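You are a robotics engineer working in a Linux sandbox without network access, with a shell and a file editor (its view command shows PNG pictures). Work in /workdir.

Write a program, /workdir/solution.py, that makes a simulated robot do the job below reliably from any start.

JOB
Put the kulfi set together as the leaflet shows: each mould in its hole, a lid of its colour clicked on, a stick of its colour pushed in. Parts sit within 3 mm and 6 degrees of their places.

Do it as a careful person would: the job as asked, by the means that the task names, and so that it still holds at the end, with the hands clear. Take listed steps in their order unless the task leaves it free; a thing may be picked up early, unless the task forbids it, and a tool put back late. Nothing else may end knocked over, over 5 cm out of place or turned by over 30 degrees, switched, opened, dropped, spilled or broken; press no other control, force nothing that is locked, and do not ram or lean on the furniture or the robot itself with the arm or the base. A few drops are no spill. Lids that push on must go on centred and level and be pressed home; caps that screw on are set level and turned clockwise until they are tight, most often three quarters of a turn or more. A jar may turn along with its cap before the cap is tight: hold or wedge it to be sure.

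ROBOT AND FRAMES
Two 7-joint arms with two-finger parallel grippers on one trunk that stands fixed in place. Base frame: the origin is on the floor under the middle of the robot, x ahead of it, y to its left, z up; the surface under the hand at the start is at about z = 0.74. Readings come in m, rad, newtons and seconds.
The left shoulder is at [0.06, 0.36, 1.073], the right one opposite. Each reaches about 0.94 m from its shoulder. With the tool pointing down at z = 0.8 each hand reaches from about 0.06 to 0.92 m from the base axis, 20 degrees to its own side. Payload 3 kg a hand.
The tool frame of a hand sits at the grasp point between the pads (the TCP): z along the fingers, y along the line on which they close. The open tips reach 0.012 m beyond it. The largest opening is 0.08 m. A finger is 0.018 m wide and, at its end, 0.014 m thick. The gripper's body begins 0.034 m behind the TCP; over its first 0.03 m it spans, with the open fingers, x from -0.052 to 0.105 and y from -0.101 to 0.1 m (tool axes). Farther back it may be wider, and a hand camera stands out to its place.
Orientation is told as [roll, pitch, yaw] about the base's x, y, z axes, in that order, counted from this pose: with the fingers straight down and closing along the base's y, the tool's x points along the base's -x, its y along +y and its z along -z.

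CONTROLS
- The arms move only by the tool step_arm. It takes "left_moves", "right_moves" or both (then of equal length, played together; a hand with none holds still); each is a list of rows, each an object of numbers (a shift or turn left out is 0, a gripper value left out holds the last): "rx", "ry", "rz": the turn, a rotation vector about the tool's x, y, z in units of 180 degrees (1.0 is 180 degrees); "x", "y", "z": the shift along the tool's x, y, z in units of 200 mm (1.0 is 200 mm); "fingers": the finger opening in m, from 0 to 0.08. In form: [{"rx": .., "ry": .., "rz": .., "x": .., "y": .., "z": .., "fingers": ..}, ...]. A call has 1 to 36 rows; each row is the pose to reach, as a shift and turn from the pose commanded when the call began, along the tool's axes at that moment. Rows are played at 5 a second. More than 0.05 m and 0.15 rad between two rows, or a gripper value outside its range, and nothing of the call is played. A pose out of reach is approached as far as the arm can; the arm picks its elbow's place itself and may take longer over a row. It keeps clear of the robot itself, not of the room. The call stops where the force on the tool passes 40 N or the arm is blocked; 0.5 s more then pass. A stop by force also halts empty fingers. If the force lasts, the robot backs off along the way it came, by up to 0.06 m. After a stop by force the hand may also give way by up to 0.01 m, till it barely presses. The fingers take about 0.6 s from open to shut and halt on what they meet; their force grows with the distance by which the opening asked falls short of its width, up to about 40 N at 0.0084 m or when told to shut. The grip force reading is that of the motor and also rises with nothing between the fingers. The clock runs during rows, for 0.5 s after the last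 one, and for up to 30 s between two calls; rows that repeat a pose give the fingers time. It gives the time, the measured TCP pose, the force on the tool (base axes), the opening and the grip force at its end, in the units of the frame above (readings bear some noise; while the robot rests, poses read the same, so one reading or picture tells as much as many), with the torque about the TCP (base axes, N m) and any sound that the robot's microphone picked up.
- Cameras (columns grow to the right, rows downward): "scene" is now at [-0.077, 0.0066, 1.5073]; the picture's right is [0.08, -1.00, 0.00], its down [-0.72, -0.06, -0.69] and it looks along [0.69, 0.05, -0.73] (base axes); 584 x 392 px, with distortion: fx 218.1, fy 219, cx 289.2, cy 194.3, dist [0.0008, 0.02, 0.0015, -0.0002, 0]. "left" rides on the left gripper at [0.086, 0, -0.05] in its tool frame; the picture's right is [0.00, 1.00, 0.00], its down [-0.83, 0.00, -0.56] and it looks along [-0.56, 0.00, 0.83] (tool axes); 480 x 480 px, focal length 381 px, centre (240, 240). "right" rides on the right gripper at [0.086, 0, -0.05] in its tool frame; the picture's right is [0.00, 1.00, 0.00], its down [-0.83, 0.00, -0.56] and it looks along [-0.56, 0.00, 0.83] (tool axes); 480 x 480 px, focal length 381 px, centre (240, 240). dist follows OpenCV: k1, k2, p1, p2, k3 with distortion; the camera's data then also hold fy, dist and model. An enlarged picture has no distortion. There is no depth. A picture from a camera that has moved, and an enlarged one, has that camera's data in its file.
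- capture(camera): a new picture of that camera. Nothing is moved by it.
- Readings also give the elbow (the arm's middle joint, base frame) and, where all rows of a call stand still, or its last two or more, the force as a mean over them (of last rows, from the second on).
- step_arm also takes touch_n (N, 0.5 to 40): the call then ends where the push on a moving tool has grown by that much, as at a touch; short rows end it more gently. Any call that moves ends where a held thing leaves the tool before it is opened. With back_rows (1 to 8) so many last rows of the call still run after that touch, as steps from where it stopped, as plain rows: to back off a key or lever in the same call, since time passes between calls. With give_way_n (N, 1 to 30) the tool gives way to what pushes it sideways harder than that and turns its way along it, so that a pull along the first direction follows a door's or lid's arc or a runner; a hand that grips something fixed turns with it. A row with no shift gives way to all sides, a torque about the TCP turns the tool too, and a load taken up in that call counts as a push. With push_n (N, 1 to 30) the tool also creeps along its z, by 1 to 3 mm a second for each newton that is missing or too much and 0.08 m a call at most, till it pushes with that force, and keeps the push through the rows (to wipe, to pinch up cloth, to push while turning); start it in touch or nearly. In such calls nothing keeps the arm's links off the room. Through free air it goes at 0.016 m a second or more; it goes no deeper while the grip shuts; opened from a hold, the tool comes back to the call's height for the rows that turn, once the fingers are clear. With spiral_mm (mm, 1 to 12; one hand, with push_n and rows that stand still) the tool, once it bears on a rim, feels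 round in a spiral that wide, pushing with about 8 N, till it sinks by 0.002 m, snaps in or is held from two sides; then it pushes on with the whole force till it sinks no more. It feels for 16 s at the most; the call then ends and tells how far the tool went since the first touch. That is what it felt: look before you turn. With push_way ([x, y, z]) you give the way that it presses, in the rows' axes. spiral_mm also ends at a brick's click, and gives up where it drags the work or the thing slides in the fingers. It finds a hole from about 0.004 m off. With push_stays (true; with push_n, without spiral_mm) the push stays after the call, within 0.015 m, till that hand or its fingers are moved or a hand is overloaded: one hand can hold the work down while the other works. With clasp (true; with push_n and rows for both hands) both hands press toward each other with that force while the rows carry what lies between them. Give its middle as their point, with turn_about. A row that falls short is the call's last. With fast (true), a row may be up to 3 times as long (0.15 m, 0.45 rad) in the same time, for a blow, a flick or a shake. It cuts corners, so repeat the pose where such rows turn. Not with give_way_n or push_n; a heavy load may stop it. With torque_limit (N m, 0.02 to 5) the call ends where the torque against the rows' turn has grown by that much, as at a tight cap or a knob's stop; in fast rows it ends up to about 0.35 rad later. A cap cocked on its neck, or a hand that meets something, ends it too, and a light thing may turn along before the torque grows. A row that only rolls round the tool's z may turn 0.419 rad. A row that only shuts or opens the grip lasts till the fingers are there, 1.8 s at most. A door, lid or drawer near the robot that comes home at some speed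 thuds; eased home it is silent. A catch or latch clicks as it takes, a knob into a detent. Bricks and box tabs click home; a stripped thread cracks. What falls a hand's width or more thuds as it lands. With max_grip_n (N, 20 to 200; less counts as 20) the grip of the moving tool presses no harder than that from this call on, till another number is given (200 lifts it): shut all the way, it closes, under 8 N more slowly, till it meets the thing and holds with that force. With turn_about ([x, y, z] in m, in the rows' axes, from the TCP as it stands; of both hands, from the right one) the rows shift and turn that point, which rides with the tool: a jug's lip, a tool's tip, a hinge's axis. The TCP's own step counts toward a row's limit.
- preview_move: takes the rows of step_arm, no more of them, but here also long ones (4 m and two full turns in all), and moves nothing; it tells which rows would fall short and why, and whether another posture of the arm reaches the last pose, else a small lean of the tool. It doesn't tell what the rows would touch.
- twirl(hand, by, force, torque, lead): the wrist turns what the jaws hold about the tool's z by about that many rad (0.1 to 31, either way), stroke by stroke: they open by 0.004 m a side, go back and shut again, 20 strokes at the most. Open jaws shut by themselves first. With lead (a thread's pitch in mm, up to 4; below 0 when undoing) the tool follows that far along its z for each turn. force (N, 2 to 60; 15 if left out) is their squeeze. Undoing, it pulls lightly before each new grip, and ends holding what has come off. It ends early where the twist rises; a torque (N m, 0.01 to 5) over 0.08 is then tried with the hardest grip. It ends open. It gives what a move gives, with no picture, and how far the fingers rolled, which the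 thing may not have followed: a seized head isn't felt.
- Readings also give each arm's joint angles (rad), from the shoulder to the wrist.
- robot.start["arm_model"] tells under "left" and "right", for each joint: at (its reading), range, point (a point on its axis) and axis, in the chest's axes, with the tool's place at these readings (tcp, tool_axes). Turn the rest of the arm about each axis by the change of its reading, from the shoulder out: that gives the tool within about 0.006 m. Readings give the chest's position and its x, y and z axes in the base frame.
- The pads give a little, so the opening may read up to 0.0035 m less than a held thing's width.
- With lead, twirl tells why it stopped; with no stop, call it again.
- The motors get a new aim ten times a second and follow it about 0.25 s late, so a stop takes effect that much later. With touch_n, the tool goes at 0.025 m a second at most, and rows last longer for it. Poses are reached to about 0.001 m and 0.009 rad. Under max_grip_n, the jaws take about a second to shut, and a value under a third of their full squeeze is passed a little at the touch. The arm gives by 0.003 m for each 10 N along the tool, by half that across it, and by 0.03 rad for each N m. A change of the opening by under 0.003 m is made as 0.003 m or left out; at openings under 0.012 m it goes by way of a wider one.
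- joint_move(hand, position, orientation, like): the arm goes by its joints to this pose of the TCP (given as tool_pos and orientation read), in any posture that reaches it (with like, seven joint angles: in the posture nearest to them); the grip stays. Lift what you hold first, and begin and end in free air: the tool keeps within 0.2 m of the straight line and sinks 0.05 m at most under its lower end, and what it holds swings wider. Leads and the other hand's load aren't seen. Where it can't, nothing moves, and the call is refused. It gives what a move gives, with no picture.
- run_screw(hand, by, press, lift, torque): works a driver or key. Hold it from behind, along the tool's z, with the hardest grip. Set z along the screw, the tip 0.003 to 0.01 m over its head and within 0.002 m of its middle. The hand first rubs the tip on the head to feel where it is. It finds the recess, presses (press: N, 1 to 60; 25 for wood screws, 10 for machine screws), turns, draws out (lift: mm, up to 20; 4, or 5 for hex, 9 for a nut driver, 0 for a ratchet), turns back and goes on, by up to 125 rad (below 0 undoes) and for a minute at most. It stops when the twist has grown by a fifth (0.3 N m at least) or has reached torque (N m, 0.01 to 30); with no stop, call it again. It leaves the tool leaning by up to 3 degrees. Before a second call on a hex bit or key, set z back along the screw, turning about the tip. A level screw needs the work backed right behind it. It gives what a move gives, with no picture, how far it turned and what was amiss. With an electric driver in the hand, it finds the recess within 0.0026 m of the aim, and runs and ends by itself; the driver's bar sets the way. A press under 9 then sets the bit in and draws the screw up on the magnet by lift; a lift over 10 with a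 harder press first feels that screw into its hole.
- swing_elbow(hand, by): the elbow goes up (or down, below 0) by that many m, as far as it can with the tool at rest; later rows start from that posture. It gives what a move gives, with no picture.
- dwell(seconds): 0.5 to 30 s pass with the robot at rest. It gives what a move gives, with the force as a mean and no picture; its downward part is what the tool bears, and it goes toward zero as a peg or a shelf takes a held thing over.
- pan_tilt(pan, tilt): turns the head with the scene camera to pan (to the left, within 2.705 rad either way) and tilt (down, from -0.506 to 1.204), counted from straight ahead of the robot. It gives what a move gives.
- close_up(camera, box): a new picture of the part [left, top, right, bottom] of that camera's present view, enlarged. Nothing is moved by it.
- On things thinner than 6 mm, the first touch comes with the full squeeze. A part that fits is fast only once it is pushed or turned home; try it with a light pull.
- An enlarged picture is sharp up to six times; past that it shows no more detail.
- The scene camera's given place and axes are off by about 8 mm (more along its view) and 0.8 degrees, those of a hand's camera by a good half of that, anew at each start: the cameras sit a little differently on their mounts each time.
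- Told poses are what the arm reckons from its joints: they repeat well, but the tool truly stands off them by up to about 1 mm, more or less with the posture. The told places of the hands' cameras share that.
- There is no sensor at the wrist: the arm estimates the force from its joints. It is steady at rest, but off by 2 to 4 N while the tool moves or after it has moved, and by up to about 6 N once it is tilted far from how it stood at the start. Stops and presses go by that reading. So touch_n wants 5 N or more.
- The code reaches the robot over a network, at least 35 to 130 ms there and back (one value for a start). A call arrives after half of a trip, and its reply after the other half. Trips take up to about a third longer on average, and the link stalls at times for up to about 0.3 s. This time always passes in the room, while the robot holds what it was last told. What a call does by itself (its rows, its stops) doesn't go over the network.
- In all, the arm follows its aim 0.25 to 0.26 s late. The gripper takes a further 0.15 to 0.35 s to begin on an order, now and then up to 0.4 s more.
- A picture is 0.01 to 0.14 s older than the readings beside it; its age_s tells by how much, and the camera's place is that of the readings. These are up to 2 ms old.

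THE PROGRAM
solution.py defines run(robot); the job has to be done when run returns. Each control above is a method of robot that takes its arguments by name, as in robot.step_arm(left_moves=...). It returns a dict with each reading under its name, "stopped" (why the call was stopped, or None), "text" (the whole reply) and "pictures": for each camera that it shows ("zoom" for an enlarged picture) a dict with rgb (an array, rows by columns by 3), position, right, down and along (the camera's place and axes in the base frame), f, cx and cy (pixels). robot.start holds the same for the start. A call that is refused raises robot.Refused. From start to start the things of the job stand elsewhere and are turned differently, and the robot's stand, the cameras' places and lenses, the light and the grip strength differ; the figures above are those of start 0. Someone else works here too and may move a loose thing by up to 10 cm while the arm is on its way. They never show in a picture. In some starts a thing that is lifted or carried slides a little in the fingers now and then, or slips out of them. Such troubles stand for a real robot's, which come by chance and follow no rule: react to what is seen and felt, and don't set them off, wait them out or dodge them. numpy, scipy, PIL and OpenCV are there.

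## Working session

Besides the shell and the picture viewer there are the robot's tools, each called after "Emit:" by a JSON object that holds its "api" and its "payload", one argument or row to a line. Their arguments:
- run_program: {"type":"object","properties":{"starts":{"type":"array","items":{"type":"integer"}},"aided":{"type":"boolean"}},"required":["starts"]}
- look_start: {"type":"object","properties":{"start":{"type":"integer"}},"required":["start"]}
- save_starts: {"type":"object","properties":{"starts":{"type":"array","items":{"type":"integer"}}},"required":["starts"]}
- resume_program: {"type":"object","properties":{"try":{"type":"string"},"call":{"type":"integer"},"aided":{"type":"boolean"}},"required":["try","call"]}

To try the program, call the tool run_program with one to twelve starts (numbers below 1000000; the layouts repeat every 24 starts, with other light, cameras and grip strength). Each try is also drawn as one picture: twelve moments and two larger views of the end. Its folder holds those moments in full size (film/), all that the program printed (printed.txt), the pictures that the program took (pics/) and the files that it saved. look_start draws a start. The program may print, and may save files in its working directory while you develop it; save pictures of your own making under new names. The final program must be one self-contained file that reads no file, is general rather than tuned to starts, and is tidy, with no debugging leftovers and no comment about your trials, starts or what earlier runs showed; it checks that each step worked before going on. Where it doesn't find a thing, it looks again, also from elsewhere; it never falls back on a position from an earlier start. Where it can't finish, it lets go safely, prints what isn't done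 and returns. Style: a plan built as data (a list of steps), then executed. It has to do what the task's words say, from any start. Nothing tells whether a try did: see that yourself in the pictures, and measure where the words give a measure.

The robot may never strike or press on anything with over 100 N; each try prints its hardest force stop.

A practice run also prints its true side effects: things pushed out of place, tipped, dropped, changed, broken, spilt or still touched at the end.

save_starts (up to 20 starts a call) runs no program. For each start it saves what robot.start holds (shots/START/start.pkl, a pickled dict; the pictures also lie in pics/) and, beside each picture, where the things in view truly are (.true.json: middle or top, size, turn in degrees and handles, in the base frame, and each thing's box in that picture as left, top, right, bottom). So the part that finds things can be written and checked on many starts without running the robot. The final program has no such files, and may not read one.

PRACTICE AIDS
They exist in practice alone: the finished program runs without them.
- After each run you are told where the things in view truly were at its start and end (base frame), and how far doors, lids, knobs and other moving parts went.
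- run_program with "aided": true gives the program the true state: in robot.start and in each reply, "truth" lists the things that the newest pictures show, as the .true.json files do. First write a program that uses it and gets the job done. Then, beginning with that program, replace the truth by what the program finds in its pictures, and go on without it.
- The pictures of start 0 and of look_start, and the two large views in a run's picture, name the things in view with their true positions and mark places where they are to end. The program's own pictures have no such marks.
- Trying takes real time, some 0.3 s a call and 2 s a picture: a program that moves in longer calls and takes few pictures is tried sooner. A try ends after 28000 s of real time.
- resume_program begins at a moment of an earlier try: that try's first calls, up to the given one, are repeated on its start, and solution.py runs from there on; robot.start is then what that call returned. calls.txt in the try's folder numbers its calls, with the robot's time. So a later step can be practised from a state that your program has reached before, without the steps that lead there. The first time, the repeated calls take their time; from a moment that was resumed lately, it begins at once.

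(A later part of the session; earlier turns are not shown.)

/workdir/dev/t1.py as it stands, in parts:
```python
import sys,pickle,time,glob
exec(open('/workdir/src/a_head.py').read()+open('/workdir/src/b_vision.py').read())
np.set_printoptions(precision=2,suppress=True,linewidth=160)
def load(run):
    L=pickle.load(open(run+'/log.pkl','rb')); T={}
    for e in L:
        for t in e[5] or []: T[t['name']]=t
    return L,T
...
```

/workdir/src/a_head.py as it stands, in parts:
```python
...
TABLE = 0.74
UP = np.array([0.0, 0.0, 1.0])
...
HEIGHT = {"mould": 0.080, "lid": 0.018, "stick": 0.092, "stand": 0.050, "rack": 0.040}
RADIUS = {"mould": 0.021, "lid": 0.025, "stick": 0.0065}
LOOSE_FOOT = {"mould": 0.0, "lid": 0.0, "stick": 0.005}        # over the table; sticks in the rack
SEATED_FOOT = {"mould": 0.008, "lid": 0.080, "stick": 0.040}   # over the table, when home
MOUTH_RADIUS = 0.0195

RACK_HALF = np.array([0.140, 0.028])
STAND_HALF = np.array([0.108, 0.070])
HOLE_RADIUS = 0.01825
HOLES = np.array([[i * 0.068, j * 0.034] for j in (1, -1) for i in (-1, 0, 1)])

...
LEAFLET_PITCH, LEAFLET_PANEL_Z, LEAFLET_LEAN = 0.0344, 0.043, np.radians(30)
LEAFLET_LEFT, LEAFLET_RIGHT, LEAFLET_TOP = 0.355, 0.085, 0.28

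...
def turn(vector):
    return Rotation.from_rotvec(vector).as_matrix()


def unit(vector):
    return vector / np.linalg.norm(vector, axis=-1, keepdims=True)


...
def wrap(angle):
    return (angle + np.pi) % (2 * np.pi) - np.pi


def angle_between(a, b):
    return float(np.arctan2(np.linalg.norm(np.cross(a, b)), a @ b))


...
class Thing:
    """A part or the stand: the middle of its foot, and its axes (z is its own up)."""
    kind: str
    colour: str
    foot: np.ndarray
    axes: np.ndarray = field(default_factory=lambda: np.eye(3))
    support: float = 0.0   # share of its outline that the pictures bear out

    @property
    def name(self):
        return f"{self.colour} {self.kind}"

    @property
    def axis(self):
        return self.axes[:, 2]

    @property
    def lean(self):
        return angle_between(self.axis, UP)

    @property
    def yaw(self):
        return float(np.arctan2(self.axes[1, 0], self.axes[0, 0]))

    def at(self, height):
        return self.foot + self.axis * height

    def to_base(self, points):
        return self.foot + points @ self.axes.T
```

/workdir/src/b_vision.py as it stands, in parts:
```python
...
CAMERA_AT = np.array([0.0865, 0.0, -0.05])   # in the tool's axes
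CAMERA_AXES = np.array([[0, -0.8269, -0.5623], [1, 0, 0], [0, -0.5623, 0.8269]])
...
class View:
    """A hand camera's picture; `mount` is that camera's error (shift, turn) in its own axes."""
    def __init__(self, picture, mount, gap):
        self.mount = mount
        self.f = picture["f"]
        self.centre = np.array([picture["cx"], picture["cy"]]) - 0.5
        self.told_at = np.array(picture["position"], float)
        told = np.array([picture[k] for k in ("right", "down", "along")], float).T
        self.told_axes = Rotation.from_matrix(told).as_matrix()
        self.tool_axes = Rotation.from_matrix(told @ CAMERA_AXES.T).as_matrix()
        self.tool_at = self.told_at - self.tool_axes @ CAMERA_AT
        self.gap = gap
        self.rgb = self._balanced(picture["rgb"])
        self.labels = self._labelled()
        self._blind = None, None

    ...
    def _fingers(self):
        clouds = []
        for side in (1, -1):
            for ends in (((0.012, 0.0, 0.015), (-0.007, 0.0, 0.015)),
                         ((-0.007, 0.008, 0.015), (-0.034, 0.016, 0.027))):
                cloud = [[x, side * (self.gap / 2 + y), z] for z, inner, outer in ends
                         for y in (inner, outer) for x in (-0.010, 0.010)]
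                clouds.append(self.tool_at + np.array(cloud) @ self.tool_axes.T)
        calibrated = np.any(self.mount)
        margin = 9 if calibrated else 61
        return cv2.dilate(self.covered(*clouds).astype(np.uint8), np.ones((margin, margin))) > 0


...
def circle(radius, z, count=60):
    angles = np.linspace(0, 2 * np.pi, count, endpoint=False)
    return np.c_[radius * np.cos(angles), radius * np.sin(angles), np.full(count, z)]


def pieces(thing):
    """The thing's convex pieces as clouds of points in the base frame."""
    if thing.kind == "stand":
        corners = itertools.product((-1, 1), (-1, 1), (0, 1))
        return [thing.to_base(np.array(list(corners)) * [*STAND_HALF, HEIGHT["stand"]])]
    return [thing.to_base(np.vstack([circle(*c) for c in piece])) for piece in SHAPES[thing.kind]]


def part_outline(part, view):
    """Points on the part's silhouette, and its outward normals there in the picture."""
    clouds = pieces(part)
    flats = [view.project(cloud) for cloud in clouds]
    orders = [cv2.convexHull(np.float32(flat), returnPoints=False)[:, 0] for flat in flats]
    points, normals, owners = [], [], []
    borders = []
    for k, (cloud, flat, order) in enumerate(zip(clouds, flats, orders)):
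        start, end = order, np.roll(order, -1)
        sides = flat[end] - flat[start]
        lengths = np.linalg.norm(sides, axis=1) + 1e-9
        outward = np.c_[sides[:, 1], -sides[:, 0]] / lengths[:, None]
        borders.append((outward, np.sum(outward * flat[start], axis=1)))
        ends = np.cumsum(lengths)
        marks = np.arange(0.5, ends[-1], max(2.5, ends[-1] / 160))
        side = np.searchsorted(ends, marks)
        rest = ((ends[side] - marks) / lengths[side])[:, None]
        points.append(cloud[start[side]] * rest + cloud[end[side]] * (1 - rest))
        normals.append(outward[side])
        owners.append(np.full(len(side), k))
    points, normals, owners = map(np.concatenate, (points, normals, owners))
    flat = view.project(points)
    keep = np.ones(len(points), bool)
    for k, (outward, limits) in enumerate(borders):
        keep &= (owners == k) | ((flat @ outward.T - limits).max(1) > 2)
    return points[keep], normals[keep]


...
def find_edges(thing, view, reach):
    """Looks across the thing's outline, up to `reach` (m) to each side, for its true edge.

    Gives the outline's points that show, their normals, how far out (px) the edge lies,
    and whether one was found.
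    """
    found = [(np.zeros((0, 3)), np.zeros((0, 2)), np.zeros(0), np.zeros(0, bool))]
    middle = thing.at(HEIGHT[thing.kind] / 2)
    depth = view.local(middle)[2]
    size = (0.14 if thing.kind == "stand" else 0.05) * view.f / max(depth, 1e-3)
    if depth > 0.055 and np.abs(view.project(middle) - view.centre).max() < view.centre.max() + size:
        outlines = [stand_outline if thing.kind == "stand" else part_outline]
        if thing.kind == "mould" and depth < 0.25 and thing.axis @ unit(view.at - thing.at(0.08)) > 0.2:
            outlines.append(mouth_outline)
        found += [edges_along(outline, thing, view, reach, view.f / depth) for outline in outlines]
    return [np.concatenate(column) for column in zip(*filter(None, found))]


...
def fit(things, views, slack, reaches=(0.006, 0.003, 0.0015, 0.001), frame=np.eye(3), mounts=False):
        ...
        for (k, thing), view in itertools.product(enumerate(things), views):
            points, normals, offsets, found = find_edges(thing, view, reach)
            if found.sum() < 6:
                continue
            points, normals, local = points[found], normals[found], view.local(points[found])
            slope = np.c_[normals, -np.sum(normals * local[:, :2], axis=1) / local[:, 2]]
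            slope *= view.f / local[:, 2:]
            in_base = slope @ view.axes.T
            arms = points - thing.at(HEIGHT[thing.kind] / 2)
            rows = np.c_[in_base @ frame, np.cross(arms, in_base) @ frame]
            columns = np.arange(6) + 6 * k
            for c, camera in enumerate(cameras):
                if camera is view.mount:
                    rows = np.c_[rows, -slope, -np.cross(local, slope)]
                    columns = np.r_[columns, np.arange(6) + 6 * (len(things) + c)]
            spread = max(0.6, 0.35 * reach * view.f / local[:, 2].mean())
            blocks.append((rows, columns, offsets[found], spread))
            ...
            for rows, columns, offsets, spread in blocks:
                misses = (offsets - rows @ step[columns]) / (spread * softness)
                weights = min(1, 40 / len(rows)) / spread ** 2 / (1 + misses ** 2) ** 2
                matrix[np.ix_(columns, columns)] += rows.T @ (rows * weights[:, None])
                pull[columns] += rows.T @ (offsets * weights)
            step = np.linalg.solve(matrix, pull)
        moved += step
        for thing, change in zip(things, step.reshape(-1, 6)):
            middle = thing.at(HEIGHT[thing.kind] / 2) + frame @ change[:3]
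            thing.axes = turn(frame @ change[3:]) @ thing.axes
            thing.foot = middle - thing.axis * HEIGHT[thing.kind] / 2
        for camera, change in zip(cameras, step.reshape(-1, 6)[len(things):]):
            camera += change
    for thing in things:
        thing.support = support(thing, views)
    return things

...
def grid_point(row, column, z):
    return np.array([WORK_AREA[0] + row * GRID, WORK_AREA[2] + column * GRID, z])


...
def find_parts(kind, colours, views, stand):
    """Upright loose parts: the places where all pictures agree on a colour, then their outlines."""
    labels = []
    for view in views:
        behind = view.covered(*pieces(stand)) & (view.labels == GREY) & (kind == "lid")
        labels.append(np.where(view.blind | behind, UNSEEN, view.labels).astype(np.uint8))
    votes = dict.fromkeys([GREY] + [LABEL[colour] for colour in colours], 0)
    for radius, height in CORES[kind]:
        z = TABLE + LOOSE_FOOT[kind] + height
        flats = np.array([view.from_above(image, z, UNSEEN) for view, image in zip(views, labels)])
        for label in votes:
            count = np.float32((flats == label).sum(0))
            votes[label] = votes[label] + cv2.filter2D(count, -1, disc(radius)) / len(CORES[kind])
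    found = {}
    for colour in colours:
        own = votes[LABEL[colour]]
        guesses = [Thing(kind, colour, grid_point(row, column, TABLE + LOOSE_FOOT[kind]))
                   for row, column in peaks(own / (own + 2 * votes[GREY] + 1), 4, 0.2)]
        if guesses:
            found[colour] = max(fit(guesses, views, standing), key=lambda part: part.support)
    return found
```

```bash
cd /workdir && python - <<'EOF'
import re
p='src/a_head.py'; s=open(p).read()
s=s.replace('''    support: float = 0.0   # share of its outline that the pictures bear out

''','''    support: float = 0.0   # share of its outline that the pictures bear out
    sunk: float = 0.0      # how much of it is hidden in a hole

    @property
    def key(self):
        return self.kind, self.colour

''')
s=s.replace('''    def at(self, height):
        return self.foot + self.axis * height
''','''    @property
    def middle(self):
        return self.at(HEIGHT[self.kind] / 2)

    def at(self, height):
        return self.foot + self.axis * height
''')
s=s.replace('''def angle_between(a, b):
    return float(np.arctan2(np.linalg.norm(np.cross(a, b)), a @ b))
''','''def bearing(vector):
    return np.arctan2(vector[..., 1], vector[..., 0])


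def length(vector):
    return np.linalg.norm(vector, axis=-1)


def angle_between(a, b):
    return float(np.arctan2(length(np.cross(a, b)), a @ b))


def swing(a, b):
    """The least turn that takes the direction a to b."""
    return turn(unit(np.cross(a, b) + 1e-12) * angle_between(a, b))


class Trouble(Exception):
    """A step did not go as it should; it may be tried again."""


class Moved(Trouble):
    """Something is not where it was; the table has to be looked over."""
''')
s=s.replace('''        return float(np.arctan2(self.axes[1, 0], self.axes[0, 0]))''','''        return float(bearing(self.axes[:, 0]))''')
s=s.replace('''RACK_HALF = np.array([0.140, 0.028])
STAND_HALF = np.array([0.108, 0.070])
''','''RACK_HALF = np.array([0.140, 0.028])
STAND_HALF = np.array([0.108, 0.070])
BOXES = {"rack": RACK_HALF, "stand": STAND_HALF}
''')
s=s.replace('''SEATED_FOOT = {"mould": 0.008, "lid": 0.080, "stick": 0.040}   # over the table, when home
''','''SEATED_FOOT = {"mould": 0.008, "lid": 0.080, "stick": 0.040}   # over the table, when home
ENTRY = {"mould": 0.042, "lid": 0.008, "stick": 0.058}         # from meeting its seat to home
''')
s=s.replace('''LEAFLET_LEFT, LEAFLET_RIGHT, LEAFLET_TOP = 0.355, 0.085, 0.28''','''LEAFLET_ACROSS, LEAFLET_UP = (-0.355, 0.085), (-0.05, 0.28)''')
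open(p,'w').write(s)

p='src/b_vision.py'; s=open(p).read()
s=s.replace('''    if thing.kind == "stand":
        corners = itertools.product((-1, 1), (-1, 1), (0, 1))
        return [thing.to_base(np.array(list(corners)) * [*STAND_HALF, HEIGHT["stand"]])]
''','''    if thing.kind == "leaflet":
        return [thing.to_base(np.array(list(itertools.product(LEAFLET_ACROSS, LEAFLET_UP, [0]))))]
    if thing.kind in BOXES:
        corners = itertools.product((-1, 1), (-1, 1), (0, 1))
        return [thing.to_base(np.array(list(corners)) * [*BOXES[thing.kind], HEIGHT[thing.kind]])]
''')
s=s.replace('''    keep = np.ones(len(points), bool)
''','''    keep = (points - part.foot) @ part.axis > part.sunk - 1e-6
''')
s=s.replace('''    middle = thing.at(HEIGHT[thing.kind] / 2)
    depth = view.local(middle)[2]''','''    middle = thing.middle
    depth = view.local(middle)[2]''')
s=s.replace("arms = points - thing.at(HEIGHT[thing.kind] / 2)","arms = points - thing.middle")
s=s.replace("middle = thing.at(HEIGHT[thing.kind] / 2) + frame @ change[:3]","middle = thing.middle + frame @ change[:3]")
s=s.replace('''        guesses = [Thing(kind, colour, grid_point(row, column, TABLE + LOOSE_FOOT[kind]))
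''','''        sunk = HEIGHT["rack"] if kind == "stick" else 0.0
        guesses = [Thing(kind, colour, grid_point(row, column, TABLE + LOOSE_FOOT[kind]), sunk=sunk)
''')
s=s.replace('''        self.tool_axes = Rotation.from_matrix(told @ CAMERA_AXES.T).as_matrix()
        self.tool_at = self.told_at - self.tool_axes @ CAMERA_AT
''','''        tool = Rotation.from_matrix(told @ CAMERA_AXES.T).as_matrix()
        self.tool = Pose(self.told_at - tool @ CAMERA_AT, tool)
''')
s=s.replace("clouds.append(self.tool_at + np.array(cloud) @ self.tool_axes.T)","clouds.append(self.tool.at + np.array(cloud) @ self.tool.axes.T)")
open(p,'w').write(s)
EOF
cat >> src/a_head.py <<'EOF'
@dataclass
class Pose:
    """A place and axes of a hand's tool."""
    at: np.ndarray
    axes: np.ndarray

    def shifted(self, by):
        return Pose(self.at + by, self.axes)

    def at_height(self, z):
        return self.shifted(UP * (z - self.at[2]))

    def to_base(self, thing):
        return replace(thing, foot=self.at + self.axes @ thing.foot, axes=self.axes @ thing.axes)

    def to_tool(self, thing):
        return replace(thing, foot=(thing.foot - self.at) @ self.axes, axes=self.axes.T @ thing.axes)

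    def turn_to(self, other):
        return Rotation.from_matrix(self.axes.T @ other.axes).as_rotvec()


EOF
python - <<'EOF'
p='/workdir/src/a_head.py'; s=open(p).read()
s=s.replace("        return self.foot + points @ self.axes.T\n\n@dataclass","        return self.foot + points @ self.axes.T\n\n\n@dataclass")
open(p,'w').write(s)
EOF
cat > src/c_arms.py <<'EOF'
# ---------------------------------------------------------------- the arms

DOWN = np.diag([-1.0, 1.0, -1.0])   # the tool's axes with the fingers straight down
WRIST_BACK, WRIST_ASIDE, ARM_LENGTH = 0.207, 0.088, 0.719
ROLL_RANGE = 2.865                  # of the wrist, either way from its middle
TOUCH = 7.0                         # N


def tool_axes(yaw, tilt=0.0, roll=0.0):
    """The fingers point down, tilted toward the heading `yaw`; the camera trails behind them."""
    angles = np.stack(np.broadcast_arrays(yaw, -np.asarray(tilt), roll), -1)
    turns = Rotation.from_euler("ZYX", angles.reshape(-1, 3)).as_matrix()
    return turns.reshape(*angles.shape, 3) @ DOWN


def lattice(xs, ys, zs):
    axes = [np.linspace(a, b, int(np.ceil((b - a) / 0.011)) + 1) for a, b in (xs, ys, zs)]
    return np.array(list(itertools.product(*axes)))


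def finger_cloud(opening):
    boxes = [lattice((-0.0095, 0.0095), (0.0, 0.0145), (-0.007, 0.012)),
             lattice((-0.0105, 0.0105), (0.018, 0.018), (-0.016, -0.016)),
             lattice((-0.0105, 0.0105), (0.016, 0.026), (-0.034, -0.026))]
    finger = np.vstack(boxes) + [0, opening / 2, 0]
    return np.vstack([finger, finger * [1, -1, 1]])


BODY_CLOUD = np.vstack([
    lattice((-0.021, 0.021), (-0.102, 0.102), (-0.034, -0.034)),
    *[lattice((x, x), (-0.102, 0.102), (z, z)) for x in (-0.032, 0.032) for z in (-0.06, -0.09)],
    lattice((-0.052, -0.030), (-0.018, 0.018), (-0.044, -0.044)),
    lattice((-0.052, -0.052), (-0.018, 0.018), (-0.086, -0.055)),
    lattice((0.032, 0.096), (-0.016, 0.016), (-0.047, -0.047)),
    lattice((0.108, 0.108), (-0.016, 0.016), (-0.088, -0.058)),
    circle(0.048, -0.11, 20), circle(0.06, -0.16, 20), circle(0.06, -0.22, 20)])


class Hand:
    def __init__(self, robot, side):
        self.robot, self.side = robot, side
        self.sign = 1 if side == "left" else -1
        self.shoulder = np.array([0.06, 0.36 * self.sign, 1.073])
        self.mount = np.zeros(6)
        self.load = None   # what it holds, in the tool's axes
        self.heard = ""
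        self._read(robot.start)

    def _read(self, reply):
        axes = Rotation.from_euler("xyz", reply[f"{self.side}_orientation"]).as_matrix() @ DOWN
        self.pose = Pose(np.array(reply[f"{self.side}_tool_pos"], float), axes)
        self.gap = reply[f"{self.side}_finger_gap"]

    def _play(self, rows, **options):
        reply = self.robot.step_arm(**{f"{self.side}_moves": rows}, **options)
        self._read(reply)
        self.heard += str(reply.get("heard") or "")
        return reply["stopped"]

    @property
    def held(self):
        return self.pose.to_base(self.load)

    def look(self):
        view = View(self.robot.capture(camera=self.side)["pictures"][self.side], self.mount, self.gap)
        self.pose = view.tool
        return view

    def spare_reach(self, at, axes):
        along = axes[..., 2]
        wrist = at - WRIST_BACK * along - self.shoulder
        ahead = np.sum(wrist * along, -1)
        return ARM_LENGTH - np.hypot(ahead, length(wrist - ahead[..., None] * along) - WRIST_ASIDE)

    def easy_yaw(self, at):
        """The yaw in the middle of the wrist's range."""
        return bearing(at - self.shoulder) - self.sign * np.pi / 4

    def fingers(self, opening, force=200):
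        self._play([{"fingers": opening}], max_grip_n=force)

    def follow(self, poses, step=0.045, fingers=None, **options):
        """Moves in straight lines through the poses; tells why it stopped, or None."""
        line = []
        for start, end in zip([self.pose] + poses, poses):
            twist = start.turn_to(end)
            count = int(max(length(end.at - start.at) / step, length(twist) / 0.14)) + 1
            line += [Pose(start.at + (end.at - start.at) * share, start.axes @ turn(twist * share))
                     for share in np.arange(1, count + 1) / count]
        self.heard = ""
        while line:
            count = next((k for k, pose in enumerate(line[:36]) if length(self.pose.turn_to(pose)) > 2.8), 36)
            rows = []
            for pose in line[:count]:
                values = np.r_[(pose.at - self.pose.at) @ self.pose.axes / 0.2, self.pose.turn_to(pose) / np.pi]
                rows.append(dict(zip(("x", "y", "z", "rx", "ry", "rz"), values.tolist())))
                if fingers is not None:
                    rows[-1]["fingers"] = fingers
            stopped = self._play(rows, **options)
            if stopped:
                return stopped
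            line = line[count:]
        return None

    def go(self, poses, within=0.004, **options):
        """Follows the poses and makes sure that the last is reached."""
        goal = poses[-1]
        for _ in range(3):
            stopped = self.follow(poses, **options)
            if stopped:
                raise Moved(f"the {self.side} hand {stopped}")
            if length(goal.at - self.pose.at) < within and length(self.pose.turn_to(goal)) < 0.015:
                return
            poses = [goal]
        if length(goal.at - self.pose.at) > max(2 * within, 0.002):
            raise Trouble(f"the {self.side} hand fell short of its goal")

    def over(self, pose, floor):
        """The pose, raised till the hand and its load are above the floor."""
        cloud = np.vstack([finger_cloud(0.08), BODY_CLOUD, *(pieces(self.load) if self.load else [])])
        return pose.at_height(max(pose.at[2], floor - (cloud @ pose.axes[2]).min()))

    def travel(self, goal, floor, fingers=None):
        """Rises above the floor, goes across and comes down at the goal."""
        ends = []
        for pose in (self.pose, goal):
            yaw, pitch, roll = Rotation.from_matrix(pose.axes @ DOWN).as_euler("ZYX")
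            easy = self.easy_yaw(pose.at)
            ends.append(np.r_[self.over(pose, floor).at, easy + wrap(yaw - easy), -pitch, roll])
        marks = list(ends)
        if abs(ends[0][3] - ends[1][3]) > 0.3 or length(ends[0][:3] - ends[1][:3]) > 0.1:
            marks[1:1] = [self._drawn_in(end) for end in ends]
        line = []
        for start, end in zip(marks, marks[1:]):
            count = int(max(length(end[:3] - start[:3]) / 0.04, length(end[3:] - start[3:]) / 0.13)) + 1
            line += [self.over(Pose(mark[:3], tool_axes(*mark[3:])), floor)
                     for mark in np.linspace(start, end, count + 1)[bool(line):]]
        self.go([line[0], line[0]] + line + [line[-1], goal], fingers=fingers)

    def _drawn_in(self, mark):
        """The mark (place, yaw, tilt, roll) where the hand can turn freely: upright, and not far out."""
        out = (mark[:3] - self.shoulder) * [1, 1, 0]
        return np.r_[mark[:3] - unit(out) * max(0, length(out) - 0.73), mark[3], 0, 0]

    def placing(self, goal, axes):
        """The pose, turned little from `axes`, that brings the load to the goal."""
        axes = swing(axes @ self.load.axis, goal.axis) @ axes
        return Pose(goal.foot - axes @ self.load.foot, axes)


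EOF
cat > src/d_planner.py <<'EOF'
# ---------------------------------------------------------------- planning grasps

GRIP_HEIGHT = {"mould": 0.072, "lid": 0.0085, "stick": 0.076}   # along the part, from its foot
PICK_MARGIN, RELEASE_MARGIN = 0.007, 0.004                      # between a finger and the part
TILTS = np.radians(np.arange(-60, 61, 5))
YAWS = np.radians(np.arange(0, 360, 10))


def blocks_of(thing):
    """The room that a thing takes, as rounded blocks: x, y, yaw, half length, half width, radius, top."""
    if thing.kind == "leaflet":
        back = np.cross(UP, thing.axes[:, 0])
        rungs = np.linspace(*LEAFLET_UP, 17)
        return [[*(thing.to_base(np.array([np.mean(LEAFLET_ACROSS), low, 0])) + 0.05 * back)[:2], thing.yaw,
                 np.ptp(LEAFLET_ACROSS) / 2, 0.05, 0, thing.foot[2] + high * thing.axes[2, 1]]
                for low, high in zip(rungs, rungs[1:])]
    top = max(cloud[:, 2].max() for cloud in pieces(thing))
    if thing.kind in BOXES:
        return [[*thing.foot[:2], thing.yaw, *BOXES[thing.kind], 0, top]]
    half = HEIGHT[thing.kind] / 2 * np.sin(thing.lean)
    return [[*thing.middle[:2], bearing(thing.axis), half, 0, RADIUS[thing.kind], top]]


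def clearance(points, things, enough=0.03):
    """How far each point is from the things, which are taken as solid down to the table."""
    flat = points.reshape(-1, 3)
    least = np.full(len(flat), enough)
    for x, y, yaw, half_x, half_y, radius, top in (block for thing in things for block in blocks_of(thing)):
        span = half_x + half_y + radius + enough
        near = np.flatnonzero((flat[:, 2] < top + enough) & (np.abs(flat[:, 0] - x) < span)
                              & (np.abs(flat[:, 1] - y) < span))
        local = np.abs((flat[near, :2] - [x, y]) @ turn(UP * yaw)[:2, :2]) - [half_x, half_y]
        aside = (length(local.clip(0)) - radius).clip(0)
        least[near] = np.minimum(least[near], np.hypot(aside, (flat[near, 2] - top).clip(0)))
    return least.reshape(points.shape[:-1])


def awkwardness(hand, at, yaws, tilts, opening, things):
    """A cost for each pose of the hand: infinite out of reach or in collision, near 0 at ease."""
    axes = tool_axes(yaws, tilts)
    at = np.broadcast_to(at, axes.shape[:-1])
    reach = hand.spare_reach(at, axes)
    roll = np.abs(wrap(yaws - hand.easy_yaw(at)))
    possible = (reach > 0.003) & (roll < ROLL_RANGE - 0.3)
    room = np.zeros(reach.shape)
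    if possible.any():
        body, tips = (at[possible, None] + cloud @ np.swapaxes(axes[possible], 1, 2)
                      for cloud in (BODY_CLOUD, finger_cloud(opening)))
        above_table = body[..., 2].min(1) - TABLE
        room[possible] = np.min([clearance(body, things).min(1) - 0.002,
                                 clearance(tips, things).min(1), above_table], axis=0)
    cost = (2 * (1 - room / 0.014).clip(0) ** 2 + 2 * (1 - reach / 0.035).clip(0) ** 2
            + 2 * tilts ** 2 + 0.02 * roll ** 2)
    return np.where(possible & (room > 0.002), cost, np.inf)


@dataclass
class Transfer:
    """How a hand takes a part and brings it to a goal."""
    hand: Hand
    cost: float
    grasp: Pose
    goal: Thing
    goal_axes: np.ndarray


def grip_point(part):
    """Near the top end; but near the foot if that is uppermost."""
    if part.kind == "mould" and part.lean > 2.3:
        return 0.018
    return GRIP_HEIGHT[part.kind]


def pick_costs(hand, part, things):
    """For every tilt, the cost and pose of the easiest grasp, with the sense in which the part leans."""
    point = part.at(grip_point(part))
    ground = min(cloud[:, 2].min() for cloud in pieces(part))
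    lowest = ground + 0.0018 + 0.012 * np.cos(TILTS) + 0.009 * np.abs(np.sin(TILTS))
    at = point + UP * (lowest - point[2]).clip(0)[:, None]
    opening = 2 * (RADIUS[part.kind] + PICK_MARGIN)
    level = np.sin(part.lean) < 0.1
    options = []
    for sense in (1,) if part.lean < 0.1 else (1, -1):
        yaws = YAWS if level else np.array([bearing(sense * part.axis)])
        costs = awkwardness(hand, at[:, None], yaws, TILTS[:, None], opening, things)
        options += [(row.min(), Pose(place, tool_axes(yaws[row.argmin()], tilt)), tilt, sense)
                    for row, place, tilt in zip(costs, at, TILTS) if np.isfinite(row.min())]
    return options


def best_transfer(hand, part, picks, goal, things):
    """The easiest of the picks to end at the goal, of which the place and the lean count."""
    if not picks:
        return None
    height = grip_point(part)
    righting = part.lean - goal.lean if part.lean > 0.1 else 0.0
    costs, grasps, tilts, senses = zip(*picks)
    tilts = np.array(tilts) + np.array(senses) * righting
    offsets = np.array([(grasp.at - part.at(height)) @ grasp.axes for grasp in grasps])
    axes = tool_axes(YAWS, tilts[:, None])
    ups = tool_axes(YAWS, -np.array(senses)[:, None] * goal.lean)[..., 2] * -1
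    at = goal.middle + ups * (height - HEIGHT[part.kind] / 2) + np.einsum("tyij,tj->tyi", axes, offsets)
    opening = 2 * (RADIUS[part.kind] + RELEASE_MARGIN)
    total = np.array(costs)[:, None] + awkwardness(hand, at, YAWS, tilts[:, None], opening, things)
    total[np.abs(tilts) > TILTS.max()] = np.inf
    row, column = np.unravel_index(total.argmin(), total.shape)
    if not np.isfinite(total[row, column]):
        return None
    up = ups[row, column]
    end = replace(goal, foot=goal.middle - up * HEIGHT[part.kind] / 2, axes=swing(UP, up))
    return Transfer(hand, total[row, column], grasps[row], end, axes[row, column])


def cheapest(options):
    return min(filter(None, options), key=lambda option: option.cost, default=None)


def stand_rim(foot, yaw):
    """Points round the foot of the stand, for any number of its places."""
    edge = lattice((-STAND_HALF[0], STAND_HALF[0]), (-STAND_HALF[1], STAND_HALF[1]), (0, 0))
    edge = edge[np.isclose(np.abs(edge[:, :2]), STAND_HALF).any(1)][::2]
    return foot[..., None, :] + edge @ np.swapaxes(tool_axes(yaw) @ DOWN, -1, -2)


def stand_way(stand, shift, twist):
    """The stand's places on its way: the feet and the yaws."""
    shares = np.linspace(0, 1, 9)
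    return stand.foot + shares[:, None] * shift, stand.yaw + shares * twist


def plan_stand(stand, hands, fixtures, parts):
    """Where both hands reach all holes with ease: the shift, the twist and the parts in the way."""
    steps = np.arange(-12, 13) * 0.015
    moves = np.array([(x, y, 0, twist) for x in steps[steps < 0.05] for y in steps
                      for twist in np.radians(np.arange(-90, 91, 10))])
    holes = np.c_[HOLES, np.zeros(len(HOLES))] @ np.swapaxes(tool_axes(stand.yaw + moves[:, 3]) @ DOWN, 1, 2)
    holes += (stand.foot + moves[:, :3])[:, None]
    costs = 3 * length(moves[:, :3]) + 0.15 * np.abs(moves[:, 3]) + 0.3 * (length(moves) > 1e-6)
    for hand in hands:
        costs += np.mean(((length((holes - hand.shoulder)[..., :2]) - 0.77).clip(0) / 0.035) ** 2, axis=1)
    rims = stand_rim(stand.foot + moves[:, :3], stand.yaw + moves[:, 3])
    front = min(thing.foot[0] for thing in fixtures + parts) - 0.02
    costs[(clearance(rims, fixtures).min(1) < 0.014) | (rims[..., 0].min(1) < front)] += 1e3
    still = length(moves).argmin()
    best = costs[still] % 1e3, np.zeros(3), 0.0, []
    for k in np.argsort(costs)[:1500]:
        if costs[k] >= best[0]:
            break
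        feet, yaws = stand_way(stand, moves[k, :3], moves[k, 3])
        rims = stand_rim(feet, yaws)
        room = clearance(rims, fixtures).min(1)
        if room[1:].min() < min(0.012, room[0]):
            continue
        swept = [replace(stand, foot=foot, axes=turn(UP * yaw)) for foot, yaw in zip(feet[1:], yaws[1:])]
        room = clearance(np.array([part.middle for part in parts]) * [1, 1, 0], swept, 0.1)
        blocking = [part for part, free in zip(parts, room) if free < RADIUS[part.kind] + 0.012]
        if costs[k] + 0.5 * len(blocking) < best[0]:
            best = costs[k] + 0.5 * len(blocking), moves[k, :3], moves[k, 3], blocking
    return best[1:]


def plan_stand_grasp(stand, shift, twist, hands, things):
    """A hand and its poses that carry the stand along its way by a web between two holes."""
    feet, yaws = stand_way(stand, shift, twist)
    options = []
    for hand, (a, b), sense, tilt in itertools.product(hands, itertools.combinations(HOLES, 2), (1, -1),
                                                       np.radians([0, 10, 20, -10, -20])):
        if length(a - b) < 0.07:
            web = np.r_[(a + b) / 2, HEIGHT["stand"]]
            at = feet + tool_axes(yaws) @ DOWN @ web
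            tool_yaws = yaws + bearing(a - b) + sense * np.pi / 2
            rolls = wrap(tool_yaws - hand.easy_yaw(at))
            if np.abs(np.diff(rolls)).max() < 1:
                cost = awkwardness(hand, at, tool_yaws, np.array(tilt), 0.054, things).max() + 8 * length(web[:2])
                options.append((cost, hand, [Pose(*pose) for pose in zip(at, tool_axes(tool_yaws, tilt))]))
    cost, hand, poses = min(options, key=lambda option: option[0])
    if not np.isfinite(cost):
        raise Trouble("no hand can take the stand")
    return hand, poses


EOF
```

```text
(no output)
```

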